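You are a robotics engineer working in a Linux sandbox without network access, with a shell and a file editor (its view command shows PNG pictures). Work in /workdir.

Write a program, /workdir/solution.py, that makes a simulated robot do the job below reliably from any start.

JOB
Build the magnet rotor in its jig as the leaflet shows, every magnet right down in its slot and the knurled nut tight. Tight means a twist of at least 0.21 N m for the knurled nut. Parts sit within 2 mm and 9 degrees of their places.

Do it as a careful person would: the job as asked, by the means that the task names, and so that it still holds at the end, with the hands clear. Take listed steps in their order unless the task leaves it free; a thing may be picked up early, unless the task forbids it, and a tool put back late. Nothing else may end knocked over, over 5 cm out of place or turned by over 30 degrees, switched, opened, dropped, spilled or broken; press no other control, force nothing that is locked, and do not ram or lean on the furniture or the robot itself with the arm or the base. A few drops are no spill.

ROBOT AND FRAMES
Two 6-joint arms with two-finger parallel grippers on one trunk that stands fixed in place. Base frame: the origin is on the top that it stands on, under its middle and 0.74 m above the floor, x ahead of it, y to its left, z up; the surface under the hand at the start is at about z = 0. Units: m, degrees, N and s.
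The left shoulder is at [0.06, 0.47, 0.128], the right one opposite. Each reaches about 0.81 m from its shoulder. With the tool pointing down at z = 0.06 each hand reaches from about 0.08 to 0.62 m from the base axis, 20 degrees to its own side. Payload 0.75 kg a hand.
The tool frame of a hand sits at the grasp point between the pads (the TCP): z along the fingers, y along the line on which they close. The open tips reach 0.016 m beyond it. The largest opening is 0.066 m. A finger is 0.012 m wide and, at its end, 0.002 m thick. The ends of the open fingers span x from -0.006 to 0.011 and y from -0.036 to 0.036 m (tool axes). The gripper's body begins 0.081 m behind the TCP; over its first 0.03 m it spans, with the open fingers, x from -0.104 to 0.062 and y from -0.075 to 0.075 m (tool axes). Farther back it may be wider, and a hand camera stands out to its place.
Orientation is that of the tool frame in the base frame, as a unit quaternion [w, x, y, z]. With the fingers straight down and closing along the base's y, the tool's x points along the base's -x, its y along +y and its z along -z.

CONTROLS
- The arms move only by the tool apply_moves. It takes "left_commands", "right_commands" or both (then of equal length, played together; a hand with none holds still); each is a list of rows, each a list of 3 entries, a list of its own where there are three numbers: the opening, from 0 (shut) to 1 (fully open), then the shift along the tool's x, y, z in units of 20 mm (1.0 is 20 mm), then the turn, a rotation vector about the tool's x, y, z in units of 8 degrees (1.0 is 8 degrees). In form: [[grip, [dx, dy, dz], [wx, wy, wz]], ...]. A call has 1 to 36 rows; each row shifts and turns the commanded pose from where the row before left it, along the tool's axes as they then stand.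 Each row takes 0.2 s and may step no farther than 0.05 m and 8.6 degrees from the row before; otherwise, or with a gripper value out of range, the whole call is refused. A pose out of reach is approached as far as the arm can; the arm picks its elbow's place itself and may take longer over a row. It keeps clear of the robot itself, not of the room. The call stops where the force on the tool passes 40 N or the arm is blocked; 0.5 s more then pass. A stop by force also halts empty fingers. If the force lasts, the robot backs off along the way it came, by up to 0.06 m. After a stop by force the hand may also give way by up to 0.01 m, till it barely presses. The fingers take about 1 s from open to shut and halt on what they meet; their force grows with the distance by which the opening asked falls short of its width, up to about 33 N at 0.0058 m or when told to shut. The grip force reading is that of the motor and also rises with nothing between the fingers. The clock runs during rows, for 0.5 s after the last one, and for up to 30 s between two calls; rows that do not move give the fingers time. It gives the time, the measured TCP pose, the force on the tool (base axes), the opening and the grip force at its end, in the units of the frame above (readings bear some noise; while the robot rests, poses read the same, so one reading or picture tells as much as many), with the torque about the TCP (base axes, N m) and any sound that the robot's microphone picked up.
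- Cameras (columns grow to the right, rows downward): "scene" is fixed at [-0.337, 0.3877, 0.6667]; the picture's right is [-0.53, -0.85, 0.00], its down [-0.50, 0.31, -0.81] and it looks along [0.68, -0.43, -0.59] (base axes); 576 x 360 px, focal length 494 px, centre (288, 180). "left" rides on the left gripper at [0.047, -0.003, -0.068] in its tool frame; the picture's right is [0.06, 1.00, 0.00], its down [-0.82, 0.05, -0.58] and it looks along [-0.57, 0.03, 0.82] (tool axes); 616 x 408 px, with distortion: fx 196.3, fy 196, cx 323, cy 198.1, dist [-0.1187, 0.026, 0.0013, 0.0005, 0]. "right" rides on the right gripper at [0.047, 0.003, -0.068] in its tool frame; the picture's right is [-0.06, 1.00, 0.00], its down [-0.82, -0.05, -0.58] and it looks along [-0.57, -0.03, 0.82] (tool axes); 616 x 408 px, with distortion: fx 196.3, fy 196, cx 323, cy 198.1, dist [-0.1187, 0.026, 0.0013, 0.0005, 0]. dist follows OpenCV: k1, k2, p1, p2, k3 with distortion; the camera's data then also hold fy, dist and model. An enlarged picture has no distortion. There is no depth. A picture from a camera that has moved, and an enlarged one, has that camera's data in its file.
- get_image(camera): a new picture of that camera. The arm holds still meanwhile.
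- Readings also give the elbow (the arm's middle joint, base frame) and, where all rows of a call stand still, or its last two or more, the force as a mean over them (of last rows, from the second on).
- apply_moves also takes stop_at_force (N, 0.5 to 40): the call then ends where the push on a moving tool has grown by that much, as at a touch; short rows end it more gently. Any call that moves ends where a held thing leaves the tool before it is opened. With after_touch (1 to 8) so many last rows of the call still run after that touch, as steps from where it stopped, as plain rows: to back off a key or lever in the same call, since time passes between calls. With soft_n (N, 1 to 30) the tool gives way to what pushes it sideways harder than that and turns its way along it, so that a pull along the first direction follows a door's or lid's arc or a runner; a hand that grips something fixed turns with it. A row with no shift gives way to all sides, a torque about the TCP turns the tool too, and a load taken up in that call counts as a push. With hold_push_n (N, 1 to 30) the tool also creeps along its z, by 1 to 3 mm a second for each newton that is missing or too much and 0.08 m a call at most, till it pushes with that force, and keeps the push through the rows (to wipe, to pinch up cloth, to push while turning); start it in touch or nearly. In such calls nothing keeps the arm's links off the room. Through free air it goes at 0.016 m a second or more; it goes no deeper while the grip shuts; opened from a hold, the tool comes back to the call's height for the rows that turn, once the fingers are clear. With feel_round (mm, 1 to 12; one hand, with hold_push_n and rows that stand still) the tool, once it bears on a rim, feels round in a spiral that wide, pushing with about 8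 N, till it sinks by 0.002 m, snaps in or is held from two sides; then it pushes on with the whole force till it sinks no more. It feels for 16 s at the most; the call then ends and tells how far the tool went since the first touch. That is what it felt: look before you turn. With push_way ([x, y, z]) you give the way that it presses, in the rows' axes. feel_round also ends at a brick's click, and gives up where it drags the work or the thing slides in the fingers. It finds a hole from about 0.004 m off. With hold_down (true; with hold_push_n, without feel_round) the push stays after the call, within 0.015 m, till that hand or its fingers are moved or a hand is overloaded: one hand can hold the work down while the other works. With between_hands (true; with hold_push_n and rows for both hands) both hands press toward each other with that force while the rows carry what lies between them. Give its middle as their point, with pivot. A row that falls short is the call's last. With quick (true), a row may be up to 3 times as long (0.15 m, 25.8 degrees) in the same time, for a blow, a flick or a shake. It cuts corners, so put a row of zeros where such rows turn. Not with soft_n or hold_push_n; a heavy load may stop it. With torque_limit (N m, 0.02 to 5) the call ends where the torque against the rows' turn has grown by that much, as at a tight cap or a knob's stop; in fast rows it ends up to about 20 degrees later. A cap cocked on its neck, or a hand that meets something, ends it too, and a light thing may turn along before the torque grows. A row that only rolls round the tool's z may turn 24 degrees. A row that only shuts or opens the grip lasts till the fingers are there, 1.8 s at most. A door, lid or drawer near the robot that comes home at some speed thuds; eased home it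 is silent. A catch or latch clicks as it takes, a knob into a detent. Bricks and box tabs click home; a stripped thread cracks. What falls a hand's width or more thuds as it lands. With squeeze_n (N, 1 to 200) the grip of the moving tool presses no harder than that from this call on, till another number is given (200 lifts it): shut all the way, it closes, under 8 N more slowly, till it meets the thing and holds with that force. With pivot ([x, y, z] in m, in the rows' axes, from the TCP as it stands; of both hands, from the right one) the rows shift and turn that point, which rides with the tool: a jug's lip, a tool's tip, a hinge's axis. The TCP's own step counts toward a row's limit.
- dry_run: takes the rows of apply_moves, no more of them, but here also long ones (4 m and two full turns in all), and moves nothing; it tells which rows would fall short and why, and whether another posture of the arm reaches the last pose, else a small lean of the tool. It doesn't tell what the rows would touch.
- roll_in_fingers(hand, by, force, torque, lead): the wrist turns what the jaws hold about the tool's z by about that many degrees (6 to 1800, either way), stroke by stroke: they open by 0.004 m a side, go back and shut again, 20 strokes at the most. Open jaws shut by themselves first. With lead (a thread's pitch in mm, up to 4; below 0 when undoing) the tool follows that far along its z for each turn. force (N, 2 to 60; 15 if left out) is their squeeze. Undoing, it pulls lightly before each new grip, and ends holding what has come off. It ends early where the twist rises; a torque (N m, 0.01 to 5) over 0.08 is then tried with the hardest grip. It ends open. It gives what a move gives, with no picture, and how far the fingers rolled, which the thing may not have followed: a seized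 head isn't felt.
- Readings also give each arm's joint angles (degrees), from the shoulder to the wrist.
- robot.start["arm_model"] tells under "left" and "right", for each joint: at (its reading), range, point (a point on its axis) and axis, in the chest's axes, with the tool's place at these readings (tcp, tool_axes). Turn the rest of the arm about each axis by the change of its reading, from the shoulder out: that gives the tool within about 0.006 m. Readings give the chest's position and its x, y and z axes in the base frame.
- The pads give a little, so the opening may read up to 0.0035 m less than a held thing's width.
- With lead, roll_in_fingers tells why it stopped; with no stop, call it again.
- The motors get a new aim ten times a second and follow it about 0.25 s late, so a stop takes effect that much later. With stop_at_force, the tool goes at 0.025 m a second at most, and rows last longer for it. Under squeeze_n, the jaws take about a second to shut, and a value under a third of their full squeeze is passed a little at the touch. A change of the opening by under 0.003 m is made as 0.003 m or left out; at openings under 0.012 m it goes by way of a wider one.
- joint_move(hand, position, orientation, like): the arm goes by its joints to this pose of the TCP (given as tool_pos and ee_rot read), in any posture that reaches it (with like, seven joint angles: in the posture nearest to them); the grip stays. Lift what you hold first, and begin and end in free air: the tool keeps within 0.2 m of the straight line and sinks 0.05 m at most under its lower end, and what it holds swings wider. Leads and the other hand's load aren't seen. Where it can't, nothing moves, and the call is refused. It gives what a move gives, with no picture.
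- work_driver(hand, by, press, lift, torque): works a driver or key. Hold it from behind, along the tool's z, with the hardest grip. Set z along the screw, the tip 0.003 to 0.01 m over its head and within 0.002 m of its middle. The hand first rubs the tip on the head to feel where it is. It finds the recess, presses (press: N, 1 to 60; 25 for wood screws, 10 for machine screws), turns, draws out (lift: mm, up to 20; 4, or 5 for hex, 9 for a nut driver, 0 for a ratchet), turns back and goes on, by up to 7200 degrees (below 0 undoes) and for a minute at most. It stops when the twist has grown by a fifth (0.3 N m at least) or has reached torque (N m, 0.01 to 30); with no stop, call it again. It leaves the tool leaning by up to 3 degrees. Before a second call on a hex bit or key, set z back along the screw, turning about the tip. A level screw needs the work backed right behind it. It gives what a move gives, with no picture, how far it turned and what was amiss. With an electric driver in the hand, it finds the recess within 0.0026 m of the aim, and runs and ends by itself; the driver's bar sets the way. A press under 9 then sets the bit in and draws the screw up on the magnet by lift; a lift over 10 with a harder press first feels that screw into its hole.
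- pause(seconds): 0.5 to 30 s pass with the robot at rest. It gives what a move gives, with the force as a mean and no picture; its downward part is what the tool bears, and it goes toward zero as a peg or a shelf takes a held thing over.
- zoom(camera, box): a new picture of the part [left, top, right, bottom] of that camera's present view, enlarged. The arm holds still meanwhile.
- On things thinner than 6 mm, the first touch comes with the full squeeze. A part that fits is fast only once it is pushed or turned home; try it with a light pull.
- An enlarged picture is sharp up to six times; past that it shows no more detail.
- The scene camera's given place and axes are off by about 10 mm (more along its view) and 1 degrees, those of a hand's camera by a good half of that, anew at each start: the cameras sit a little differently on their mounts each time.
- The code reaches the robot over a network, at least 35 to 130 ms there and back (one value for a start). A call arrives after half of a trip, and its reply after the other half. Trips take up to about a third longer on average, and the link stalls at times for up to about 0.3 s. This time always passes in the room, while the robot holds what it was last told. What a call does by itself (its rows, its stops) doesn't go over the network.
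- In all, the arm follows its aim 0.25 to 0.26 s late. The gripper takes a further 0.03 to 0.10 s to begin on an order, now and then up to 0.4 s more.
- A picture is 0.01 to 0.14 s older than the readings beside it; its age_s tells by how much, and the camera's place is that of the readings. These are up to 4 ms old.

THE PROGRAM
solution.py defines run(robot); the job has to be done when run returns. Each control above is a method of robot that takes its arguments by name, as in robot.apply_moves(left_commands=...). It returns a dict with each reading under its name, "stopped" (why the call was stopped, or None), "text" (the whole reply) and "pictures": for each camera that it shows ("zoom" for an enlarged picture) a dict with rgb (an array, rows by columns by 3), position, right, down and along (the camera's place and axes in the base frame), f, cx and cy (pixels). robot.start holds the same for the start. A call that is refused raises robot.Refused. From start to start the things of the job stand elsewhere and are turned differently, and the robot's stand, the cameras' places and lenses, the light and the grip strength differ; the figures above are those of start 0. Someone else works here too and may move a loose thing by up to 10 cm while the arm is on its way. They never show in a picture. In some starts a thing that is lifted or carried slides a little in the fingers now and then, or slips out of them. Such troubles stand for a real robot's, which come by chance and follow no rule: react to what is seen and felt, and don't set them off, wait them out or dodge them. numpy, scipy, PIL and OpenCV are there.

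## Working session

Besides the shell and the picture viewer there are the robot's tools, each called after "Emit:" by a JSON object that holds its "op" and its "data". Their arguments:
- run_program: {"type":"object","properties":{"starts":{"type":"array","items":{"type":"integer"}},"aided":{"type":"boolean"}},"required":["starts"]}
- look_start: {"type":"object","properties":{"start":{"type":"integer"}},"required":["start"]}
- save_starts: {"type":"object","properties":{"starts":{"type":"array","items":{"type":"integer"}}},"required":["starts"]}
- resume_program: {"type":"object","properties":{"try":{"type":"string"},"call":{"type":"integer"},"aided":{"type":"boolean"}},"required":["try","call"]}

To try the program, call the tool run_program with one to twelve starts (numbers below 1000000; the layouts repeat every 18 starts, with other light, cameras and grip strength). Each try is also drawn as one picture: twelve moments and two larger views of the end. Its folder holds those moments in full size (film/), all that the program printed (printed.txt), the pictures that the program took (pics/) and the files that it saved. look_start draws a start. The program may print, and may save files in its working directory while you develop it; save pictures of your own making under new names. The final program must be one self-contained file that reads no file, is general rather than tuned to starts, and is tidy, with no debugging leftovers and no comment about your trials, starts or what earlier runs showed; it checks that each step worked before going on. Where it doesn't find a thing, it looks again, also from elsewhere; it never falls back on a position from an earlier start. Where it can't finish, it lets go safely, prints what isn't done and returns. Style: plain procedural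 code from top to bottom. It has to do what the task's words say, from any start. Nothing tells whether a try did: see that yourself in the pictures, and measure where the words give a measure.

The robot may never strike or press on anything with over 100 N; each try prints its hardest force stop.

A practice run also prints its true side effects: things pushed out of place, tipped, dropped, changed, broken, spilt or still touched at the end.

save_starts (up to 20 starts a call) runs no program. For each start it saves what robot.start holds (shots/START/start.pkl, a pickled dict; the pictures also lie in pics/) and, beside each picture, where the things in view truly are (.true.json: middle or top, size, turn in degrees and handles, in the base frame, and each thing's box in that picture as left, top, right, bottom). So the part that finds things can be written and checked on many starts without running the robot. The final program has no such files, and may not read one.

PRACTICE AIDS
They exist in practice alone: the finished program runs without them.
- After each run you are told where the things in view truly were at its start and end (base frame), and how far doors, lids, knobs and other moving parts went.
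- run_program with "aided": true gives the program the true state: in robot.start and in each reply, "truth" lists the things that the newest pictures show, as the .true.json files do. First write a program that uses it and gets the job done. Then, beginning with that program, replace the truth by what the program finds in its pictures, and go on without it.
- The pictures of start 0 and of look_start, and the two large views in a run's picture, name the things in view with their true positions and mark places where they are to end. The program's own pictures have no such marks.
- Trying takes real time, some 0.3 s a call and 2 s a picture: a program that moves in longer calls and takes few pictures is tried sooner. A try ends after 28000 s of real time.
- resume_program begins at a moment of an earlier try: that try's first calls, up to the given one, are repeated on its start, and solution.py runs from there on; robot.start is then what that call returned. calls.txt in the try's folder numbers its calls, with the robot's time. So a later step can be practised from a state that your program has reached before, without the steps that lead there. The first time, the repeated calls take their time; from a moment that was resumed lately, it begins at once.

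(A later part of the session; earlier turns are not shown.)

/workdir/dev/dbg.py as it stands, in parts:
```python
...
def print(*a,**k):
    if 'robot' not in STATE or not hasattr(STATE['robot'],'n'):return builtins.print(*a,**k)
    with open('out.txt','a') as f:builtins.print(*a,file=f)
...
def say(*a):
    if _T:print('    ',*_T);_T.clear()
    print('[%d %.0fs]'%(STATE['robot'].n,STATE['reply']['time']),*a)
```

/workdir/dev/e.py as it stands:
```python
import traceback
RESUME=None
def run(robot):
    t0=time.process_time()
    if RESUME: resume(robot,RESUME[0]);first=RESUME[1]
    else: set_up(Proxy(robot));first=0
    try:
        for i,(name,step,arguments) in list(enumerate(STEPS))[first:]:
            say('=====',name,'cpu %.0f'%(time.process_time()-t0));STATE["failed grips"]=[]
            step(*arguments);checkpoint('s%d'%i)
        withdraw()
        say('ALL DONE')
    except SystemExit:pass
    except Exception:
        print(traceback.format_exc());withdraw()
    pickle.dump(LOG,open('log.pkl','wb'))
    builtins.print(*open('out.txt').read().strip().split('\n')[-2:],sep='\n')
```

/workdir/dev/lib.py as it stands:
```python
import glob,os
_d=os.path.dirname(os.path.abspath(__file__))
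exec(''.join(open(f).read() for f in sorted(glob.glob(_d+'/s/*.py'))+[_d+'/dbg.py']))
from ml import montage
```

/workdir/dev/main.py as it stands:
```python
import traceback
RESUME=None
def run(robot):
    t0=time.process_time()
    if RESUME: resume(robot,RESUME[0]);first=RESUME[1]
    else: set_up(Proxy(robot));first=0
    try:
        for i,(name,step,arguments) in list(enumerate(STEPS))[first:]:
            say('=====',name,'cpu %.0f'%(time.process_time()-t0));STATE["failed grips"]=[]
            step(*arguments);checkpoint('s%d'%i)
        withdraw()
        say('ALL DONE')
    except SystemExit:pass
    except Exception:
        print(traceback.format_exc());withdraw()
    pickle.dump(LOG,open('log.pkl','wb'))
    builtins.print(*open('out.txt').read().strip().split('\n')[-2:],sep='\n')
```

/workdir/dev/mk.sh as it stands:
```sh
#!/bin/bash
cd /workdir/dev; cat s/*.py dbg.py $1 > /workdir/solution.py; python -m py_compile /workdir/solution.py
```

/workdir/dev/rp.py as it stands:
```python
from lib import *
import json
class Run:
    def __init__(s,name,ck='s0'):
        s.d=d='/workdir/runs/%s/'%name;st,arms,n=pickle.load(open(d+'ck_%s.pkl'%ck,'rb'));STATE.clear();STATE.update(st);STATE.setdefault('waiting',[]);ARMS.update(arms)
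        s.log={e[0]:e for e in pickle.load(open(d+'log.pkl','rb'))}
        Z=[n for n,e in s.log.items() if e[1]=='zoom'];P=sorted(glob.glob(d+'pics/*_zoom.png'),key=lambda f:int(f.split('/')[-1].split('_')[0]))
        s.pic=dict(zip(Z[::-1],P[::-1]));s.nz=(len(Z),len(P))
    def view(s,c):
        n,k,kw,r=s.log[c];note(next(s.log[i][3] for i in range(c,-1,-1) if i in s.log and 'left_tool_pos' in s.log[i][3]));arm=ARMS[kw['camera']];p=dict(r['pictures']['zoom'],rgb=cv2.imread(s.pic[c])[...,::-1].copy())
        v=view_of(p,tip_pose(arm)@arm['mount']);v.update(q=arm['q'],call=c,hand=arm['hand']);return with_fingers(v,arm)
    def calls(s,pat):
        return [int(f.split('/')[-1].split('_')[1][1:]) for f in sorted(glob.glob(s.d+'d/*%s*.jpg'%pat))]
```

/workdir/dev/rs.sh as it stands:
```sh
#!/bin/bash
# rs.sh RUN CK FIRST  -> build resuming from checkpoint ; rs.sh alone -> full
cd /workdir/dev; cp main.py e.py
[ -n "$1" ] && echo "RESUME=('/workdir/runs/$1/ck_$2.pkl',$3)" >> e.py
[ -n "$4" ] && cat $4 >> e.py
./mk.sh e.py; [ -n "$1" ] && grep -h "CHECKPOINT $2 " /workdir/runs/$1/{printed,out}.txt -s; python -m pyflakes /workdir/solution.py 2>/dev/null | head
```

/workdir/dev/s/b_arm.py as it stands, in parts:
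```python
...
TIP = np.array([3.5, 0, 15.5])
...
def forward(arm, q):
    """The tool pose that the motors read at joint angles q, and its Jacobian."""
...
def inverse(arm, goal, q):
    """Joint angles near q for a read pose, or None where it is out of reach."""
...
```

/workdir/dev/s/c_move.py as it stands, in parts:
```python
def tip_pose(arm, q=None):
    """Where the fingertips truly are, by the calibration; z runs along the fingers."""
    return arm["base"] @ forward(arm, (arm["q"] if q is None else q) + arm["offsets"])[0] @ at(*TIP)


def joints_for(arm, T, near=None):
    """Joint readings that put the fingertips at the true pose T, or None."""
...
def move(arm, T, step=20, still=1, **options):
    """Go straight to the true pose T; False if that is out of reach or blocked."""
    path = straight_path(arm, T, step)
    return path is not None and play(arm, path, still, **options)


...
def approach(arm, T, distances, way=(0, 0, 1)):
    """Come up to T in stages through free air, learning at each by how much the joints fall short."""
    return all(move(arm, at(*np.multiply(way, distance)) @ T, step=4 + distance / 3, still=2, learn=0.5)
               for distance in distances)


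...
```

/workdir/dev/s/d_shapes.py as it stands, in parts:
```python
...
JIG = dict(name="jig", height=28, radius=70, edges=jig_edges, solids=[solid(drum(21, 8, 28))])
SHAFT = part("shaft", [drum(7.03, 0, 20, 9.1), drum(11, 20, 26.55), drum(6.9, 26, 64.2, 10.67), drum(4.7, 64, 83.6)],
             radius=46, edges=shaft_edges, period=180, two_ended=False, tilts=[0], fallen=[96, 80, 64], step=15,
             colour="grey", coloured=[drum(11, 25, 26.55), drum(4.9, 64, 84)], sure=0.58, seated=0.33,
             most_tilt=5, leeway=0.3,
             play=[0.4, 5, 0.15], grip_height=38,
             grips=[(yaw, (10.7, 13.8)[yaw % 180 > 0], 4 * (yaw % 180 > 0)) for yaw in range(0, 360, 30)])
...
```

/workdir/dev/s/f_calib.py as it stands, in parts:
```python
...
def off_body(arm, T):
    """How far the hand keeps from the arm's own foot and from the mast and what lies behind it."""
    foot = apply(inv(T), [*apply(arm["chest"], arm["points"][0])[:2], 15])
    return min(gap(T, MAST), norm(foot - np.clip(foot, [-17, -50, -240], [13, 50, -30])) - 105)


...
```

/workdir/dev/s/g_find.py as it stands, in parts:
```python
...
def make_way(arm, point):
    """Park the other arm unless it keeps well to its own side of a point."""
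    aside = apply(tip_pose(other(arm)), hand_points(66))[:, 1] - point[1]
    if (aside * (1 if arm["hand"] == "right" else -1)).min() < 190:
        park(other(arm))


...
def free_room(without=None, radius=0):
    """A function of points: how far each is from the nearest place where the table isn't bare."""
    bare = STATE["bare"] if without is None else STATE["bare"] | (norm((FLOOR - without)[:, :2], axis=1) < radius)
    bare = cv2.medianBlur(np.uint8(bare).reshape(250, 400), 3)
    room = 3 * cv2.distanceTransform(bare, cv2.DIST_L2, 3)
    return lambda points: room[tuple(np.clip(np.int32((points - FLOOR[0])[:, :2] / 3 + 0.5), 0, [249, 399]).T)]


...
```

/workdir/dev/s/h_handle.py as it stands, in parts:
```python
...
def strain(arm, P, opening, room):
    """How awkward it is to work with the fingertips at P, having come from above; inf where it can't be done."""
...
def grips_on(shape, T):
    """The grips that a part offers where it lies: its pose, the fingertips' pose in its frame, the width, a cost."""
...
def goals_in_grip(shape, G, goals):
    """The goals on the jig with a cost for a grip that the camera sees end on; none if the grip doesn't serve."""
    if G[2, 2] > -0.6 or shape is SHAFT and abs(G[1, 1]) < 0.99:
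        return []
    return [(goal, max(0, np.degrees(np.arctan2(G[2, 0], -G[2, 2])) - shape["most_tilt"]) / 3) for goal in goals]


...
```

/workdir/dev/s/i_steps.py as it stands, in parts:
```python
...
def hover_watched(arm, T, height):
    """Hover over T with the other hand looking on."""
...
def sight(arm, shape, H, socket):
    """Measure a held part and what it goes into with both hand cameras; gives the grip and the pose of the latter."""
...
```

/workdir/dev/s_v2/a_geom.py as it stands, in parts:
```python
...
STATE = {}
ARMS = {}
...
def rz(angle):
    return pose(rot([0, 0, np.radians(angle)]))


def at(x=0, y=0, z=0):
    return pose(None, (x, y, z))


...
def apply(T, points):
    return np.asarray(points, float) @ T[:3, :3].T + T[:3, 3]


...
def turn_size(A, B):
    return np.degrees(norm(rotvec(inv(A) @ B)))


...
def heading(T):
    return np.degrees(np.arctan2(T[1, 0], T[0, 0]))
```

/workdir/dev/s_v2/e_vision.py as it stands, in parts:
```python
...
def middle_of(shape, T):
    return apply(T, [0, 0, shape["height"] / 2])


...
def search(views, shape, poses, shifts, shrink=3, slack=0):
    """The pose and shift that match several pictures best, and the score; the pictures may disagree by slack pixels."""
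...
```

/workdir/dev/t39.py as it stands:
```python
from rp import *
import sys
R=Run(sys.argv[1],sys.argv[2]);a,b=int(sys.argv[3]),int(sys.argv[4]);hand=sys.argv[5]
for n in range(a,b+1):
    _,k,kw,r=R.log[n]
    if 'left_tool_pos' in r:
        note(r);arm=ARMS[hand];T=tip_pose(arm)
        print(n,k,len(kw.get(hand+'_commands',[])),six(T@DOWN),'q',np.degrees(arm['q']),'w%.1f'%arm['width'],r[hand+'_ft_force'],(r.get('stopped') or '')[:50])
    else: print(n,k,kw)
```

```bash
cd /workdir/dev; python t39.py 053_start249 s3 560 574 right | sed 's/  */ /g' | cut -c1-200;  sed -n '/===== the shaft/,$p' ../runs/053_start246/out.txt | cut -c1-200 | head -60
```

```text
560 apply_moves 3 [ 5.92 -5.49 87.88 172.48 99.26 101.63] q [ 78.65 46.07 39.34 0.91 87.41 -11.62] w4.1 [-3.0, -18.3, -4.6] 
561 apply_moves 3 [ 6.53 -5.55 88.13 171.20 99.85 98.24] q [ 78.63 45.61 40.89 1.35 85.98 -11.95] w4.1 [2.3, 15.1, 1.7] 
562 apply_moves 3 [ 6.14 -5.50 88.08 171.58 99.34 87.13] q [ 78.68 45.60 43.00 1.08 84.11 -11.90] w4.1 [1.7, 9.1, 4.1] 
563 apply_moves 2 [ 6.24 -5.55 88.06 171.58 99.66 86.22] q [ 78.67 45.59 43.20 1.13 83.83 -11.91] w4.1 [0.4, 4.7, 1.6] 
564 apply_moves 3 [ 6.14 -5.51 88.05 171.60 99.43 80.42] q [ 78.68 45.60 44.29 1.08 82.81 -11.91] w4.1 [2.5, 12.0, 3.7] 
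565 apply_moves 1 [ 6.14 -5.47 88.16 170.11 99.62 79.93] q [ 78.83 45.61 44.37 1.09 82.76 -11.88] w7.9 [2.1, 10.8, 1.7] 
566 apply_moves 3 [ 6.35 -5.82 88.17 170.29 98.63 93.21] q [ 78.80 44.87 43.23 1.07 84.26 -11.88] w7.9 [1.2, 3.6, -3.1] 
567 apply_moves 3 [ 6.30 -5.82 87.99 170.32 99.21 131.02] q [ 78.81 46.88 32.21 1.01 93.29 -11.38] w7.9 [-2.5, -17.7, -4.9] 
568 apply_moves 0 [ 6.31 -5.83 87.99 170.32 99.30 131.31] q [ 78.82 46.92 32.06 1.01 93.37 -11.38] w7.9 [-3.1, -18.0, -5.6] 
569 joint_move 0 [ 6.32 -5.84 87.99 170.32 99.41 131.31] q [ 78.82 46.96 31.99 1.01 93.40 -11.38] w7.9 [-3.2, -16.6, -4.9] 
570 apply_moves 1 [ 6.23 -5.90 88.01 170.24 99.43 131.31] q [ 78.86 46.97 31.98 0.92 93.41 -11.36] w19.9 [-1.3, -6.5, -1.4] 
571 joint_move 0 [ 6.30 -6.05 88.01 170.36 99.76 132.70] q [ 78.87 46.98 31.69 0.89 93.53 -11.36] w19.9 [-3.5, -17.7, -4.6] 
572 apply_moves 0 [ 6.31 -6.13 88.01 170.47 100.17 132.80] q [ 78.87 47.10 31.47 0.86 93.58 -11.36] w19.9 [-2.0, -10.4, -2.5] 
573 apply_moves 21 [ 0.38 -29.57 -0.37 175.09 -193.69 134.69] q [ 87.79 -12.11 123.31 -32.25 69.97 97.22] w19.9 [0.9, 7.9, 1.3] 
574 zoom {'camera': 'right', 'box': [298, 82, 354, 141]}
[99 162s] ===== the shaft cpu 11
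[99 162s] candidates shaft 0.74(144,363,40 t0) 0.43(537,283,45 t0) 0.38(466,-67,45 t0) 0.35(336,6,39 t0) 0.34(370,19,40 t0)
[103 181s] confirm shaft [144.17 363.34  43.91] tilt 0 score 0.74 share 0.83
[103 181s] turning place 32.84082544302606 [  0.00   0.00 120.00 390.00 460.00   0.00]
[103 181s] plan shaft left False cost 11.3 w 13.8 [ 11.85  23.10 -53.39 143.43 364.37  35.28] [-26.11  15.07 117.76 390.63 458.90  35.28]
[114 207s] shut [ -0.09  -0.97   0.14] w 12.7
     0.62/0.62
[119 219s] in hand shaft 0.84 [ -0.41   0.33  -0.03  -0.16  -0.03  -0.76]
     2:0.1,0.9,-0.7 -2:0.6,0.8,2.7 -4:1.7,-0.2,4.9
[131 239s] confirm shaft [411.56 443.96  30.62] tilt 61 score 0.40 share 0.41
[137 254s] candidates shaft 0.50(456,428,10 t95) 0.44(452,429,18 t95) 0.38(160,487,19 t64) 0.38(479,275,7 t95) 0.37(478,276,10 t95)
[141 284s] confirm shaft [457.23 430.28   8.97] tilt 97 score 0.71 share 0.85
[141 284s] turning place 32.84082544302606 [  0.00   0.00 120.00 390.00 460.00   0.00]
[141 284s] plan shaft left False cost 36.2 w 13.8 [-29.44  15.83 152.92 454.60 431.24   7.23] [-31.29  18.07 116.78 388.75 462.17   8.31]
[152 310s] shut [  0.94   0.30  -0.29] w 14.4
Trying again: the fingers missed the shaft
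     z 2.5
[161 324s] on jig shaft score 0.08 share 0.12 [  2.55  -1.20  77.21  -1.66   3.66   2.26]
[165 336s] confirm shaft [453.33 430.40  11.90] tilt 97 score 0.71 share 0.76
[165 336s] turning place 32.84082544302606 [  0.00   0.00 120.00 390.00 460.00   0.00]
[165 336s] plan shaft left False cost 40.2 w 13.8 [-22.74  11.81 156.62 450.42 431.37   7.70] [-26.11  15.07 117.76 388.63 462.37   8.19]
[177 369s] shut [ -0.10   0.53  -0.16] w 12.9
     0.72/0.71
[182 378s] in hand shaft 0.73 [ -0.12   1.65   0.04  -3.33  -0.10   0.22]
     2:-1.4,0.5,-0.6 -2:0.7,0.1,1.6 -4:2.1,-0.5,4.1
[194 398s] confirm shaft [391.52 459.49  10.73] tilt 96 score 0.74 share 0.70
[194 398s] turning place 32.84082544302606 [  0.00   0.00 120.00 390.00 460.00   0.00]
[194 398s] plan shaft left False cost 25.4 w 10.7 [ 47.00 -29.80 114.74 388.38 464.77   7.62] [-51.78  29.89 111.03 391.15 458.01  36.07]
[205 427s] shut [  1.43   1.36   1.17] w 12.6
Trying again: the fingers missed the shaft
     z 52.5
[214 442s] on jig shaft score 0.07 share 0.14 [  0.03  -0.14  30.91   0.92   0.47  52.23]
[218 452s] confirm shaft [389.28 459.24  10.96] tilt 96 score 0.73 share 0.66
[218 452s] turning place 32.84082544302606 [  0.00   0.00 120.00 390.00 460.00   0.00]
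[218 452s] plan shaft left False cost 28.8 w 10.7 [ 44.35 -34.15 115.06 386.36 464.64   7.69] [-51.78  29.89 111.03 391.15 458.01  36.07]
[229 483s] shut [  0.58   0.91   0.05] w 12.8
Trying again: the fingers missed the shaft
     z 2.5
[238 498s] on jig shaft score 0.08 share 0.13 [  1.88   0.44 160.75  -1.99   0.49   3.18]
[242 508s] confirm shaft [387.96 460.01  11.03] tilt 97 score 0.73 share 0.54
[242 508s] turning place 32.84082544302606 [  0.00   0.00 120.00 390.00 460.00   0.00]
[242 508s] plan shaft left False cost 38.1 w 10.7 [-31.12 -13.15 112.16 387.30 463.15   7.78] [-26.11  15.07 117.76 388.63 462.37   8.19]
[253 536s] shut [  0.54  -0.69  -2.28] w 12.8
Trying again: the fingers missed the shaft
     z 4.5
[262 554s] on jig shaft score 0.11 share 0.23 [  0.13  -0.05 153.11  -1.96   1.65   4.69]
[266 562s] confirm shaft [392.21 459.73   9.82] tilt 94 score 0.69 share 0.62
[266 562s] turning place 32.84082544302606 [  0.00   0.00 120.00 390.00 460.00   0.00]
[266 562s] plan shaft left False cost 31.6 w 10.7 [ 40.41 -35.53 114.41 389.58 465.22   8.05] [-51.78  29.89 111.03 391.15 458.01  36.07]
[277 588s] shut [ -0.12  -0.56   0.19] w 12.6
Trying again: the fingers missed the shaft
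     z 5.5
[286 603s] on jig shaft score 0.07 share 0.14 [  0.61   0.57  74.29  -1.41   1.30   6.04]
[290 613s] confirm shaft [392.60 461.96  10.87] tilt 97 score 0.70 share 0.66
[290 613s] turning place 32.84082544302606 [  0.00   0.00 120.00 390.00 460.00   0.00]
[290 613s] plan shaft left False cost 39.3 w 13.8 [-30.78  26.95 120.45 391.12 463.80   7.87] [-41.59  24.01 114.27 388.96 461.79   8.61]
[301 640s] shut [ -0.58   1.18   0.65] w 18.7
Trying again: the fingers missed the shaft
     z 5.0
[310 656s] on jig shaft score 0.10 share 0.23 [ -0.18   0.89  56.26  -1.48  -0.25   5.40]
```

```bash
cd /workdir/dev; grep -h "confirm shaft\|plan shaft\|turning" ../runs/053_start2{49,51}/out.txt | cut -c1-170; cat > t46.py <<'EOF'
from rp import *
import sys
for name,T in (('053_start246',at(144.17,363.34)@rz(66)),('053_start251',at(184,376)@rz(-107)),('053_start249',at(53,72)@rz(-52))):
    R=Run(name,'s0');STATE['failed grips']=[];room=free_room(middle_of(SHAFT,T),19);print(name)
    seat=STATE['jig']@at(z=8);goals=[seat,seat@rz(180)]
    for arm in ARMS.values():
      for T_,G,w,c in grips_on(SHAFT,T):
        if abs(G[1,1])<.99 or G[2,2]>-.6:continue
        P=T@G;tilt=np.degrees(np.arctan2(G[2,0],-G[2,2]))
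        if round(tilt)%10:continue
        q=joints_for(arm,P)
        lim=arm['limits'].copy()
        if q is None:
            goal=inv(arm['base'])@P@at(*-TIP);q0=np.radians([0,10,80,0,85,0]);sh,wr=apply(arm['chest'],arm['points'][1]),apply(goal,[0,0,-200]);q0[0]=arm['axes'][0][2]*np.arctan2(*(wr-sh)[1::-1])
            q=inverse(arm,goal,min([q0+[0,0,0,0,0,r] for r in np.arange(-3,3.1,1.)],key=lambda q:turn_size(forward(arm,q)[0],goal)))
        if q is None or (arm['hand']=='right' and name[-1]!='9'):continue
        g=goals_in_grip(SHAFT,G,goals)
        print(' ',arm['hand'],'yaw %4.0f tilt %3.0f'%(heading(P),tilt),'strain %.1f'%strain(arm,P,34,room),'body %.0f'%off_body(arm,P),np.degrees(q),['%.1f'%(e+strain(arm,x@G,21,room)) for x,e in g])
EOF
python t46.py | sed 's/  */ /g'
```

```text
[101 191s] confirm shaft [ 54.16  71.72  42.51] tilt 0 score 0.82 share 0.71
[101 191s] turning place 47.16135584462653 [  0.00   0.00 180.00 210.00 190.00   0.00]
[101 191s] plan shaft left False cost 6.0 w 13.8 [-11.27  28.55  42.10  53.07  70.70  35.40] [-46.59   0.00 173.87 211.50 190.00  35.40]
[131 264s] confirm shaft [212.40 190.01  41.77] tilt 0 score 0.78 share 0.85
[131 264s] plan shaft left True cost 0.5 w 10.7 [  0.00  -0.00 -90.57 212.40 190.01  35.00] [ -0.00  -0.00 -89.99 185.79 100.07  43.00]
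[600 1223s] turning place 62.26101183895291 [  0.00   0.00 120.00 330.00 -80.00   0.00]
[102 192s] confirm shaft [183.86 375.55  42.20] tilt 0 score 0.70 share 0.84
[102 192s] turning place 23.05772963843268 [  0.00   0.00  60.00 150.00 220.00   0.00]
[102 192s] plan shaft left False cost 8.0 w 13.8 [ 10.37  23.57 -46.68 183.00 376.49  35.28] [-13.08  22.66  59.01 149.37 218.90  35.28]
[130 249s] confirm shaft [149.54 217.08  42.41] tilt 0 score 0.80 share 0.79
[130 249s] plan shaft left True cost 0.5 w 10.7 [ -0.00  -0.00   3.87 149.54 217.08  35.00] [  0.00  -0.00  89.58 279.16  48.95  43.00]
053_start246
 left yaw -114 tilt -50 strain inf body 10 [ 86.25 4.65 140.36 -25.02 82.67 168.05] ['3.4', 'inf']
 left yaw -114 tilt -40 strain inf body 7 [ 83.14 -3.85 143.70 -23.63 77.34 163.79] ['2.3', 'inf']
 left yaw -114 tilt -30 strain inf body 4 [ 78.72 -12.33 147.06 -21.48 72.02 157.97] ['1.5', 'inf']
 left yaw -114 tilt -20 strain inf body 0 [ 72.47 -20.52 150.34 -18.01 66.79 149.77] ['0.9', '3.6']
 left yaw -114 tilt -10 strain inf body -3 [ 63.67 -27.92 153.44 -12.38 61.95 137.97] ['0.6', '3.2']
 left yaw -114 tilt -0 strain inf body -7 [ 51.62 -33.48 156.03 0.03 57.76 117.01] ['0.5', '2.8']
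 left yaw -114 tilt 10 strain inf body -11 [ 36.38 -36.32 158.33 11.65 56.77 95.51] ['2.3', '3.9']
 left yaw -114 tilt 20 strain inf body -14 [ 19.84 -35.03 160.00 23.22 59.18 72.55] ['5.9', '6.3']
 left yaw -114 tilt 30 strain inf body -18 [ 4.97 -29.37 160.89 31.54 63.47 52.33] ['inf', '9.8']
 left yaw -114 tilt 40 strain inf body -21 [ -6.52 -20.29 160.91 36.30 67.59 36.24] ['inf', '14.0']
 left yaw -114 tilt 50 strain inf body -24 [-14.64 -9.19 160.05 38.67 70.95 23.76] ['inf', '112.0']
 left yaw 66 tilt -50 strain inf body -21 [-13.34 -11.38 160.28 39.18 71.99 -154.39] ['inf', '3.4']
 left yaw 66 tilt -40 strain inf body -19 [ -4.63 -22.20 160.97 36.84 68.29 -141.49] ['inf', '2.3']
 left yaw 66 tilt -30 strain inf body -16 [ 7.54 -30.75 160.79 31.93 63.65 -124.91] ['inf', '1.5']
 left yaw 66 tilt -20 strain inf body -12 [ 22.93 -35.62 159.75 23.28 58.94 -104.29] ['3.6', '0.9']
 left yaw 66 tilt -10 strain inf body -9 [ 39.44 -36.07 157.94 11.48 56.40 -81.35] ['3.2', '0.6']
 left yaw 66 tilt -0 strain inf body -5 [ 54.16 -32.57 155.53 -0.04 57.39 -60.41] ['2.8', '0.5']
 left yaw 66 tilt 10 strain inf body -2 [ 65.57 -26.62 152.88 -12.23 61.51 -40.14] ['3.9', '2.3']
 left yaw 66 tilt 20 strain inf body 2 [ 73.83 -19.01 149.73 -17.73 66.24 -28.88] ['6.3', '5.9']
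 left yaw 66 tilt 30 strain inf body 5 [ 79.68 -10.74 146.42 -21.15 71.38 -21.03] ['9.8', 'inf']
 left yaw 66 tilt 40 strain inf body 7 [ 83.81 -2.24 143.06 -23.31 76.64 -15.45] ['14.0', 'inf']
 left yaw 66 tilt 50 strain inf body 10 [ 86.72 6.25 139.74 -24.74 81.93 -11.34] ['112.0', 'inf']
053_start251
 left yaw 73 tilt -50 strain inf body -1 [-18.23 -6.26 155.41 41.35 71.10 -153.27] ['3.4', 'inf']
 left yaw 73 tilt -40 strain inf body 1 [-10.69 -15.63 156.29 38.32 66.37 -141.73] ['2.3', 'inf']
 left yaw 73 tilt -30 strain inf body 3 [ -0.57 -23.20 156.43 32.84 61.33 -127.08] ['1.5', 'inf']
 left yaw 73 tilt -20 strain inf body 5 [ 11.97 -27.99 155.82 24.04 56.76 -108.92] ['0.9', '1.9']
 left yaw 73 tilt -10 strain inf body 8 [ 25.76 -29.77 154.32 10.18 54.90 -91.35] ['0.6', '1.0']
 left yaw 73 tilt -0 strain inf body 11 [ 38.93 -27.74 152.41 -1.90 55.68 -71.19] ['0.5', '0.5']
 left yaw 73 tilt 10 strain inf body 13 [ 50.03 -23.04 150.03 -11.63 59.20 -54.60] ['2.3', '2.3']
 left yaw 73 tilt 20 strain inf body 16 [ 58.65 -16.59 147.29 -18.33 64.14 -42.26] ['6.8', '5.9']
 left yaw 73 tilt 30 strain inf body 18 [ 65.08 -9.15 144.33 -22.67 69.61 -33.36] ['inf', '9.8']
 left yaw 73 tilt 40 strain inf body 20 [ 69.77 -1.22 141.26 -25.49 75.21 -26.89] ['inf', '14.0']
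 left yaw 73 tilt 50 strain inf body 22 [ 73.14 6.90 138.16 -27.38 80.80 -22.06] ['inf', '120.1']
 left yaw -107 tilt -50 strain inf body 22 [ 72.58 5.36 138.74 -27.70 81.44 157.22] ['inf', '3.4']
 left yaw -107 tilt -40 strain inf body 20 [ 68.98 -2.74 141.84 -25.83 75.78 152.23] ['inf', '2.3']
 left yaw -107 tilt -30 strain inf body 17 [ 64.00 -10.61 144.90 -23.00 70.09 145.52] ['inf', '1.5']
 left yaw -107 tilt -20 strain inf body 15 [ 57.19 -17.90 147.83 -18.59 64.51 136.29] ['1.9', '0.9']
 left yaw -107 tilt -10 strain inf body 12 [ 48.11 -24.08 150.51 -11.73 59.45 123.49] ['1.0', '0.6']
 left yaw -107 tilt -0 strain inf body 9 [ 36.56 -28.35 152.81 -1.82 55.87 106.39] ['0.5', '0.5']
 left yaw -107 tilt 10 strain inf body 6 [ 23.13 -29.77 154.61 10.32 55.08 85.93] ['2.3', '2.3']
 left yaw -107 tilt 20 strain inf body 4 [ 9.45 -27.32 155.98 23.99 56.84 68.46] ['5.9', '6.8']
 left yaw -107 tilt 30 strain inf body 1 [ -2.69 -21.94 156.45 32.54 61.13 50.62] ['9.8', 'inf']
 left yaw -107 tilt 40 strain inf body -1 [-12.30 -13.96 156.17 37.90 65.83 36.33] ['14.0', 'inf']
 left yaw -107 tilt 50 strain inf body -3 [-19.38 -4.78 154.97 38.79 70.91 21.95] ['120.1', 'inf']
053_start249
 left yaw 128 tilt -50 strain inf body 27 [111.18 8.59 133.76 -81.69 40.69 124.62] ['inf', 'inf']
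 left yaw 128 tilt -40 strain inf body 24 [106.88 6.45 129.51 -61.91 35.39 102.28] ['2.3', 'inf']
 left yaw 128 tilt -30 strain inf body 22 [102.43 6.33 124.27 -39.50 35.69 78.02] ['1.5', '3.9']
 left yaw 128 tilt -20 strain inf body 22 [ 98.10 7.98 118.26 -20.83 41.05 58.17] ['0.9', '3.2']
 left yaw 128 tilt -10 strain inf body 19 [ 94.11 11.10 111.67 -7.88 49.47 44.64] ['0.6', '2.7']
 left yaw 128 tilt -0 strain inf body 18 [ 90.55 15.37 104.65 0.83 59.32 35.94] ['0.5', '2.2']
 left yaw 128 tilt 10 strain inf body 17 [ 87.48 20.54 97.34 6.97 69.73 30.41] ['2.3', '3.2']
 left yaw 128 tilt 20 strain inf body 17 [ 84.89 26.38 89.83 11.69 80.27 26.99] ['5.9', '6.0']
 left yaw 128 tilt 30 strain inf body 17 [ 82.76 32.70 82.21 15.69 90.73 25.09] ['9.8', '9.8']
 left yaw 128 tilt 40 strain inf body 18 [ 81.04 39.36 74.58 19.49 100.99 24.40] ['inf', '14.0']
 left yaw 128 tilt 50 strain inf body 21 [ 79.70 46.23 67.04 23.47 110.94 24.84] ['inf', 'inf']
 left yaw -52 tilt -50 strain inf body 21 [ 79.94 44.90 68.47 23.59 110.68 -154.99] ['inf', 'inf']
 left yaw -52 tilt -40 strain inf body 18 [ 81.35 38.06 76.04 19.62 100.67 -155.38] ['inf', '2.3']
 left yaw -52 tilt -30 strain inf body 17 [ 83.15 31.45 83.67 15.82 90.35 -154.63] ['3.9', '1.5']
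 left yaw -52 tilt -20 strain inf body 17 [ 85.37 25.21 91.28 11.80 79.83 -152.63] ['3.2', '0.9']
 left yaw -52 tilt -10 strain inf body 17 [ 88.05 19.49 98.76 7.02 69.23 -149.08] ['2.7', '0.6']
 left yaw -52 tilt -0 strain inf body 18 [ 91.22 14.48 106.02 0.76 58.78 -143.36] ['2.2', '0.5']
 left yaw -52 tilt 10 strain inf body 19 [ 94.86 10.40 112.97 -8.16 48.91 -134.36] ['3.2', '2.3']
 left yaw -52 tilt 20 strain inf body 22 [ 98.93 7.55 119.46 -21.47 40.55 -120.38] ['6.0', '5.9']
 left yaw -52 tilt 30 strain inf body 22 [103.30 6.22 125.33 -40.60 35.38 -99.96] ['9.8', '9.8']
 left yaw -52 tilt 40 strain inf body 24 [107.74 6.72 130.40 -63.20 35.43 -75.41] ['14.0', 'inf']
 left yaw -52 tilt 50 strain 43.9 body 32 [111.98 9.26 134.42 -82.71 41.07 -53.22] ['inf', 'inf']
 right yaw 128 tilt -10 strain inf body 19 [ 93.16 50.40 44.12 -6.39 93.47 142.91] ['inf', '2.2']
 right yaw 128 tilt -0 strain inf body 18 [ 90.89 41.85 59.61 -0.63 78.37 140.55] ['inf', 'inf']
 right yaw 128 tilt 10 strain inf body 17 [ 88.37 35.68 71.54 6.45 65.11 135.45] ['6.0', 'inf']
 right yaw 128 tilt 20 strain inf body 17 [ 85.66 31.24 81.45 16.20 53.42 126.83] ['8.2', 'inf']
 right yaw 128 tilt 30 strain inf body 17 [ 82.85 28.42 89.82 30.34 44.03 113.21] ['11.1', 'inf']
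 right yaw 128 tilt 40 strain inf body 18 [ 80.07 27.25 96.74 49.98 38.52 93.63] ['14.1', 'inf']
 right yaw 128 tilt 50 strain inf body 21 [ 77.47 27.77 102.18 72.39 38.57 70.91] ['133.9', 'inf']
 right yaw -52 tilt -50 strain inf body 21 [ 77.95 27.54 101.24 71.01 38.53 -106.99] ['3.4', 'inf']
 right yaw -52 tilt -40 strain inf body 18 [ 80.60 27.35 95.49 48.68 38.91 -84.39] ['2.3', 'inf']
 right yaw -52 tilt -30 strain inf body 17 [ 83.40 28.84 88.29 29.48 44.76 -65.30] ['1.5', 'inf']
 right yaw -52 tilt -20 strain inf body 17 [ 86.20 31.98 79.64 15.74 54.36 -52.14] ['0.9', 'inf']
 right yaw -52 tilt -10 strain inf body 17 [ 88.88 36.74 69.38 6.25 66.20 -43.84] ['2.2', 'inf']
 right yaw -52 tilt -0 strain inf body 18 [ 91.36 43.29 56.94 -0.69 79.66 -38.97] ['inf', 'inf']
 right yaw -52 tilt 10 strain inf body 19 [ 93.57 52.55 40.26 -6.40 95.29 -36.85] ['inf', '6.0']
```

```bash
cd /workdir/dev; sed -n '/===== the shaft/,/===== the lower/p' ../runs/053_start243/out.txt | cut -c1-200 | head -70; sed -n '/===== the shaft/,/===== the lower/p' ../runs/053_start248/out.txt | cut -c1-200 | head -40
```

```text
[101 180s] ===== the shaft cpu 10
[101 180s] candidates shaft 0.62(117,-35,39 t0) 0.41(245,412,42 t0) 0.39(260,440,40 t0) 0.38(206,134,39 t0) 0.38(206,133,39 t0)
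[106 205s] confirm shaft [118.16 -36.78  42.42] tilt 0 score 0.95 share 0.83
[106 205s] plan shaft left True cost 5.1 w 10.7 [-59.44 -13.79 -143.42 116.25 -37.71  35.88] [-35.01 -35.27 -84.53 277.12  47.20  43.88]
[118 229s] shut [  0.08  -0.98   0.98] w 9.9
[119 231s] post [-128.05 -46.61 -81.58 137.89 -65.08 207.25]
     socket 0.99 -0.2,0.0,-0.6,0.2 socket 0.97 -0.1,-0.2,-0.8,1.4 0.49/0.46
[126 243s] in hand shaft 0.82 [ -0.63   0.03   0.10   0.62  -0.15  -0.71]
     aim 0.6,-1.5 aim 0.9,0.6 aim 0.1,0.2 18:0.7,-1.5,2.8 12:1.1,-2.9,7.9
[137 257s] peck BLOCKED
     socket 0.99 -0.3,-0.1,-0.7,0.0 socket 0.97 -0.1,0.1,-0.9,1.5 0.58/0.56
[141 260s] in hand shaft 0.80 [ -0.25   0.01   0.05   0.11   0.06   0.01]
     aim -0.2,0.1 18:0.4,-0.3,2.3 12:1.2,-2.5,8.0
[146 267s] peck BLOCKED
     socket 0.99 -0.3,-0.1,-0.8,0.2 socket 0.99 -0.1,0.0,-0.9,1.4 0.53/0.50
[150 269s] in hand shaft 0.81 [  0.66   3.85  -0.09   0.29  -0.11  -0.25]
     aim 0.1,-1.2 aim 0.8,-1.0 aim 0.1,0.2 18:0.9,-0.8,1.9 12:1.7,-2.6,7.5
[161 284s] peck BLOCKED
     socket 0.97 -0.2,-0.0,-0.8,0.1 socket 0.98 -0.1,-0.2,-0.5,1.6 0.57/0.55
[165 286s] in hand shaft 0.80 [ -0.27   0.10   0.05   0.02  -0.02   0.08]
     aim 0.1,-1.0 aim 0.1,-0.8 aim -0.8,0.9 aim -1.4,1.1 18:0.9,-1.3,2.8 12:1.2,-2.7,7.9
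[179 304s] peck BLOCKED
     socket 0.96 -0.4,-0.1,-1.0,0.2 socket 0.97 -0.1,-0.2,-0.6,1.4 0.55/0.52
[183 306s] in hand shaft 0.77 [  0.38   3.66  -0.07   0.35  -0.02  -0.34]
     aim -1.6,-0.1 aim -0.7,0.2 aim -0.6,0.9 aim 0.2,-0.4 18:0.7,-0.1,1.9 12:1.0,-1.5,7.4
[197 324s] peck BLOCKED
     socket 0.96 -0.4,-0.2,-0.8,0.1 socket 0.97 -0.1,-0.3,-0.5,1.4 0.54/0.52
[201 326s] in hand shaft 0.80 [ -0.02   2.29  -0.00   0.36   0.11  -0.17]
     aim 1.1,0.3 aim -0.8,0.3 aim 0.1,0.4 18:0.1,0.8,0.6 12:1.1,-1.4,6.0
[212 341s] peck BLOCKED
     socket 0.98 -0.4,-0.0,-0.7,0.1 socket 0.99 -0.0,-0.1,-0.6,1.3 0.53/0.51
[216 343s] in hand shaft 0.78 [  0.06   3.27  -0.04   0.27   0.00  -0.19]
     aim 1.8,-1.7 aim 1.8,-1.7 aim 1.8,-1.7 aim 1.8,-1.7 18:1.8,-1.7,27.5
[216 343s] peck BLOCKED
     socket 0.97 -0.4,0.2,-0.7,0.3 socket 0.98 -0.1,-0.0,-0.6,1.2 0.54/0.52
[220 346s] in hand shaft 0.79 [ -0.11   0.10  -0.02  -0.09   0.07   0.06]
     aim 1.1,0.8 aim 1.1,0.8 aim 1.1,0.8 aim 1.1,0.8 18:1.1,0.8,22.2
[220 346s] peck BLOCKED
Trying again: the shaft didn't go on
[221 348s] turning place 14.48932969653767 [  0.00   0.00  60.00 150.00 220.00   0.00]
     0.44/0.50
[226 368s] in hand shaft 0.84 [  0.43  14.01  -0.04   1.12  -0.09  -0.32]
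     2:-2.6,0.2,-1.1 -2:-2.4,-0.1,1.9 -4:-1.8,0.1,4.2 z 3.5
[243 399s] on jig shaft score 0.01 share 0.06 [ -2.87  -1.54 123.81   0.35  -0.07   3.39]
[247 408s] confirm shaft [126.10 227.70  15.90] tilt 94 score 0.34 share 0.26
[253 421s] candidates shaft 0.60(93,239,14 t80) 0.60(90,237,11 t80) 0.54(248,43,11 t80) 0.52(246,44,11 t80) 0.49(100,236,17 t80)
[257 456s] confirm shaft [ 93.57 241.85   8.84] tilt 98 score 0.65 share 0.56
[257 456s] turning place 12.80490678408094 [  0.00   0.00  60.00 150.00 250.00   0.00]
[257 456s] plan shaft left False cost 19.5 w 13.8 [-14.01 -46.60 -17.17  99.31 239.51   9.15] [-26.12  45.23  56.00 148.85 248.01  36.07]
Trying again: the fingers didn't get round the shaft
     z 4.0
[275 497s] on jig shaft score 0.03 share 0.09 [ -3.97  -0.56 131.64   2.38  -1.76   3.67]
[279 508s] confirm shaft [ 93.82 242.02   8.96] tilt 98 score 0.65 share 0.61
[279 508s] turning place 12.80490678408094 [  0.00   0.00  60.00 150.00 250.00   0.00]
[279 508s] plan shaft left False cost 35.2 w 13.8 [ 11.65   9.10 158.10  97.06 240.43   8.01] [  7.85 -13.60  59.64 148.39 247.21   8.01]
[290 532s] shut [ -0.00  -0.16   0.64] w 12.6
     0.75/0.70
[296 548s] in hand shaft 0.64 [ -0.29   0.11  -0.16  -0.25  -0.06   1.44]
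     2:-0.2,-0.6,0.3 -2:-0.1,-0.3,0.9 -4:0.1,-0.1,2.8
[308 568s] confirm shaft [152.35 248.97  10.45] tilt 96 score 0.68 share 0.60
[308 568s] turning place 9.89100995463299 [  0.00   0.00  60.00 150.00 250.00   0.00]
[308 568s] plan shaft left False cost 15.9 w 13.8 [-54.44 -26.45 -106.04 149.33 243.43   7.82] [-23.51  40.73  56.77 148.94 248.16  35.88]
[320 599s] shut [ -0.13   0.08  -0.58] w 12.6
     0.75/0.70
[325 611s] in hand shaft 0.59 [ -0.14  -0.23  -0.01  -1.11   0.31   2.30]
     2:-0.0,-0.1,0.1 -2:-0.4,-0.1,-0.7 -4:0.3,-1.4,1.8
[337 632s] confirm shaft [150.54 249.60  42.82] tilt 0 score 0.90 share 0.56
[337 632s] plan shaft left True cost 0.5 w 10.7 [  0.01   0.02 -20.01 150.54 249.60  35.00] [ -0.00  -0.00 -89.58 277.10  49.32  43.00]
[348 650s] shut [ -0.77   0.38  -0.69] w 9.9
[349 652s] post [-128.05 -46.61 -81.58 137.89 -65.08 207.25]
[99 167s] ===== the shaft cpu 11
[99 167s] candidates shaft 0.93(370,128,43 t0) 0.40(196,463,42 t0) 0.36(163,116,39 t0) 0.36(506,278,43 t0) 0.35(283,-153,39 t0)
[103 188s] confirm shaft [371.19 128.72  40.13] tilt 0 score 0.89 share 0.81
[103 188s] plan shaft left True cost 1.9 w 10.7 [ -8.01 -24.11 -36.09 372.20 127.96  35.28] [-19.62 -19.60 -88.51 288.08  48.52  43.28]
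[114 206s] shut [  0.35  -0.33  -0.44] w 9.9
[115 208s] post [-128.05 -46.61 -81.58 147.34 -65.08 198.59]
     socket 0.98 0.1,-0.4,-0.2,0.4 socket 0.99 -0.0,-0.0,-0.3,0.7 0.48/0.46
[122 220s] in hand shaft 0.70 [ -0.35   1.89   0.00  -0.49   0.08  -0.50]
     aim 0.6,0.7 aim 0.8,0.5 aim 0.8,0.7 aim 1.0,0.2 18:0.5,0.4,1.1 12:0.6,-0.7,6.6
[136 238s] peck BLOCKED
     socket 0.98 0.1,-0.6,-0.1,0.2 socket 0.97 -0.1,0.2,-0.5,0.7 0.55/0.53
[140 241s] in hand shaft 0.80 [  0.04   0.56  -0.01   0.54  -0.14  -0.36]
     aim -0.1,-0.2 18:0.0,-0.7,1.8 12:0.4,-2.0,7.0
[145 249s] peck BLOCKED
     socket 0.98 0.1,-0.7,0.3,0.2 socket 0.96 -0.0,0.0,-0.7,0.7 0.55/0.52
[149 251s] in hand shaft 0.80 [  0.12   2.69  -0.03   0.29   0.00  -0.19]
     aim 0.1,0.2 18:-0.2,0.5,0.9 12:-0.1,-0.9,6.2
[154 259s] peck BLOCKED
     socket 1.00 0.1,-0.5,-0.1,0.2 socket 0.97 0.1,0.1,-0.6,0.8 0.58/0.55
[158 262s] in hand shaft 0.75 [ -0.02   2.42  -0.03   0.44   0.06  -0.16]
     aim 0.2,-0.9 aim -0.2,-0.5 18:0.2,-0.6,1.3 12:0.2,-0.9,0.9 7:-0.1,-0.7,0.9 2:-0.1,-0.5,0.4 -2:-0.0,-0.6,2.2
[169 277s] peck ok
     z -1.0
[177 295s] on jig shaft score 0.60 share 0.87 [ -0.28   0.00   2.26  -0.21   0.17  -0.47]
CHECKPOINT s1 call 177 t 294.8
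[177 295s] ===== the lower plate cpu 29
```

```bash
cd /workdir/dev; cat > st2.py <<'EOF'
import glob,re,sys,numpy as np
from scipy.spatial.transform import Rotation as Ro
for d in sorted(sum((glob.glob('/workdir/runs/%s_start*'%a) for a in sys.argv[1:]),[])):
    k=None;o=''
    for l in open(d+'/out.txt'):
        m=re.search(r'plan shaft (\w+) True cost ([\d.]+) w [\d.]+ \[(.*?)\] \[(.*?)\]',l)
        if m:
            v=np.array(re.findall(r'-?\d+\.\d+',m[4]),float);R=Ro.from_rotvec(np.radians(v[:3])).as_matrix()
            o+=' | %s lean %.0f to %.0f: '%(m[1],np.degrees(np.arccos(R[2,2])),np.degrees(np.arctan2(R[1,2],R[0,2])));k=1
        elif 'CHECKPOINT s1' in l:break
        elif k and 'aim' in l:o+=re.search(r'aim (\S+) 18',l)[1]+'/'+re.search(r' 18:(\S+)',l)[1]
        elif k and 'peck BLOCKED' in l:o+='x '
        elif k and 'peck ok' in l:o+=' OK'
    print(d[-12:],o)
EOF
python st2.py 050 051 052 053
```

```text
050_start216  | left lean 15 to 91: -0.0,-0.1/0.0,-0.1,-0.3 OK
050_start217  | left lean 25 to 91: -0.6,-0.3/-0.1,-0.9,2.5x -0.4,0.5/0.3,-0.3,1.7x 0.1,0.2/0.2,-0.0,1.5x 0.1,-0.1/-0.2,-0.2,2.1x -0.4,-0.0/-0.0,-0.5,2.0 OK
050_start222  | left lean 20 to 90: -0.0,0.2/0.7,-0.8,1.0x 0.6,-0.0/0.2,-0.4,0.2 OK
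050_start231  | left lean 5 to -90: -0.7,-0.2/0.1,-0.7,0.3 OK
051_start217  | left lean 25 to 91: 0.3,0.4/-0.1,0.1,-0.0 OK
051_start219  | left lean 25 to 91: -0.1,-0.5/0.2,0.2,-0.1 OK
051_start220  | left lean 15 to 90: -0.2,-0.2/0.5,-0.9,1.2x -0.2,-0.1/-0.3,0.5,-0.6 OK
051_start222  | left lean 5 to -90: 0.1,-0.3/-0.0,0.1,-0.3 OK
052_start220  | left lean 10 to 90: -1.1,-0.9/0.0,-0.3,1.4 OK
052_start234  | left lean 15 to 91: 0.1,0.3/0.4,-0.5,1.4 OK
052_start236  | left lean 0 to 0: 0.1,-0.3/-0.2,0.2,-0.8 OK
052_start239  | left lean 15 to 89: -0.4,0.1/0.3,-0.2,0.5 OK
052_start241  | left lean 20 to 90: -0.3,0.2/0.1,-0.4,1.5 OK
052_start242  | left lean 15 to 90: -0.1,0.3/-0.0,-0.0,-0.6 OK
053_start239  | left lean 5 to -91: -0.0,-0.0/-0.1,0.2,0.3 OK
053_start243  | left lean 45 to 90: 0.1,0.2/0.7,-1.5,2.8x -0.2,0.1/0.4,-0.3,2.3x 0.1,0.2/0.9,-0.8,1.9x -1.4,1.1/0.9,-1.3,2.8x 0.2,-0.4/0.7,-0.1,1.9x 0.1,0.4/0.1,0.8,0.6x 1.8,-1.7/1.8,-1.7,27.5x 1.1,0.8/1.1,0.8,22.2x  | left lean 0 to 0: 0.0,0.3/0.3,-0.2,1.8 OK
053_start244  | right lean 25 to -90: -0.1,-0.5/0.1,0.4,2.3 OK
053_start245  | left lean 0 to 0: -0.3,-0.0/0.3,-0.7,1.9 OK
053_start246 
053_start247  | left lean 0 to 0: -0.0,-0.2/-0.1,-0.4,1.5 OK
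053_start248  | left lean 25 to 90: 1.0,0.2/0.5,0.4,1.1x -0.1,-0.2/0.0,-0.7,1.8x 0.1,0.2/-0.2,0.5,0.9x -0.2,-0.5/0.2,-0.6,1.3 OK
053_start249  | left lean 0 to 0: 0.2,-0.5/-0.2,-0.5,-1.0 OK
053_start250  | left lean 5 to 90: 0.3,0.1/0.0,-0.3,-1.5 OK
053_start251  | left lean 0 to -0: 0.1,-1.1/0.1,0.2,-0.4 OK
```

```bash
cd /workdir/dev; cat > x6.py <<'EOF'
def rel(arm,H,tag):
    H2,jig=sight(arm,SHAFT,H,JIG);S=inv(jig)@tip_pose(arm)@H2
    say('   REL',tag,'tilt',S[:2,2]*57.3,'yaw %.1f'%((heading(S)+90)%180-90),'foot',S[:3,3],'believed',(inv(STATE['J'])@tip_pose(arm)@H)[:3,3],'f',STATE['reply'][arm['hand']+'_ft_force'])
    return H2,jig
def stack_on(arm, shape, H, goal, entry):
    make_way(arm, goal[:3, 3]);STATE['J']=STATE['jig']
    for trial in range(5):
        hover_watched(arm, goal @ inv(H), entry + 20)
        H, jig = rel(arm,H,'hover');STATE['J']=jig
        T=jig @ inv(STATE["jig"]) @ goal @ inv(H)
        for tolerance in (0.5, 0.6, 0.7, 0.8):
            approach(arm, T, (entry + 14, entry + 8, entry + 3))
            if norm((tip_pose(arm) - T)[:2, 3]) < tolerance:break
        rel(arm,H,'+3')
        move(arm,at(z=entry-1)@T,step=3);rel(arm,H,'-1')
        move(arm,at(z=entry-4)@T,step=3);rel(arm,H,'-4')
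        move(arm, at(z=entry + 25) @ T, step=4, still=2)
    raise SystemExit
EOF
./rs.sh 053_start243 s0 1 x6.py
```

```text
CHECKPOINT s0 call 101 t 180.4
```

Emit:
{"op": "resume_program", "data": {"try": "053_start243", "call": 101}}

```text
start 243: the program ran to its end; ended at 340 s after 142 calls; force stops 0; side effects: pm shaft is still touched; picture: runs/054_start243/film.png
truly, at the start (base frame, m): rotor shaft middle [0.126, -0.036, 0.042], turned 27.0 degrees; brass end plate middle [0.35, 0.309, 0.018], turned -90.0 degrees; brass end plate middle [0.35, 0.221, 0.018], turned -90.0 degrees; slotted rotor core middle [0.266, 0.421, 0.015], turned 22.0 degrees; wide magnet middle [0.343, -0.109, 0.019], turned -90.0 degrees; wide magnet middle [0.343, -0.153, 0.019], turned -90.0 degrees; wide magnet middle [0.343, -0.197, 0.019], turned -90.0 degrees; wide magnet middle [0.343, -0.241, 0.019], turned -90.0 degrees; narrow magnet middle [0.283, -0.109, 0.019], turned -90.0 degrees; narrow magnet middle [0.283, -0.153, 0.019], turned -90.0 degrees; narrow magnet middle [0.283, -0.197, 0.019], turned -90.0 degrees; narrow magnet middle [0.283, -0.241, 0.019], turned -90.0 degrees; knurled nut middle [0.213, 0.133, 0.008], turned -127.0 degrees; leaflet middle [0.507, 0.138, 0.133], turned -89.0 degrees
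truly, at the end (base frame, m): rotor shaft middle [0.286, 0.05, 0.094], turned 90.0 degrees; brass end plate middle [0.35, 0.309, 0.018], turned -90.0 degrees; brass end plate middle [0.35, 0.221, 0.018], turned -90.0 degrees; slotted rotor core middle [0.266, 0.421, 0.015], turned 22.0 degrees; wide magnet middle [0.343, -0.109, 0.019], turned -90.0 degrees; wide magnet middle [0.343, -0.153, 0.019], turned -90.0 degrees; wide magnet middle [0.343, -0.197, 0.019], turned -90.0 degrees; wide magnet middle [0.343, -0.241, 0.019], turned -90.0 degrees; narrow magnet middle [0.283, -0.109, 0.019], turned -90.0 degrees; narrow magnet middle [0.283, -0.153, 0.019], turned -90.0 degrees; narrow magnet middle [0.283, -0.197, 0.019], turned -90.0 degrees; narrow magnet middle [0.283, -0.241, 0.019], turned -90.0 degrees; knurled nut middle [0.213, 0.133, 0.008], turned -127.0 degrees; leaflet middle [0.507, 0.138, 0.133], turned -89.0 degrees
[242 336s] in hand shaft 0.81 [  0.63   3.25  -0.11   0.17   0.01  -0.09]
[242 336s]    REL -4 tilt [  2.68   0.35] yaw -0.4 foot [  0.21   0.48  28.15] believed [  2.86   0.99  27.78] f [-2.0, 4.4, 9.3]
```

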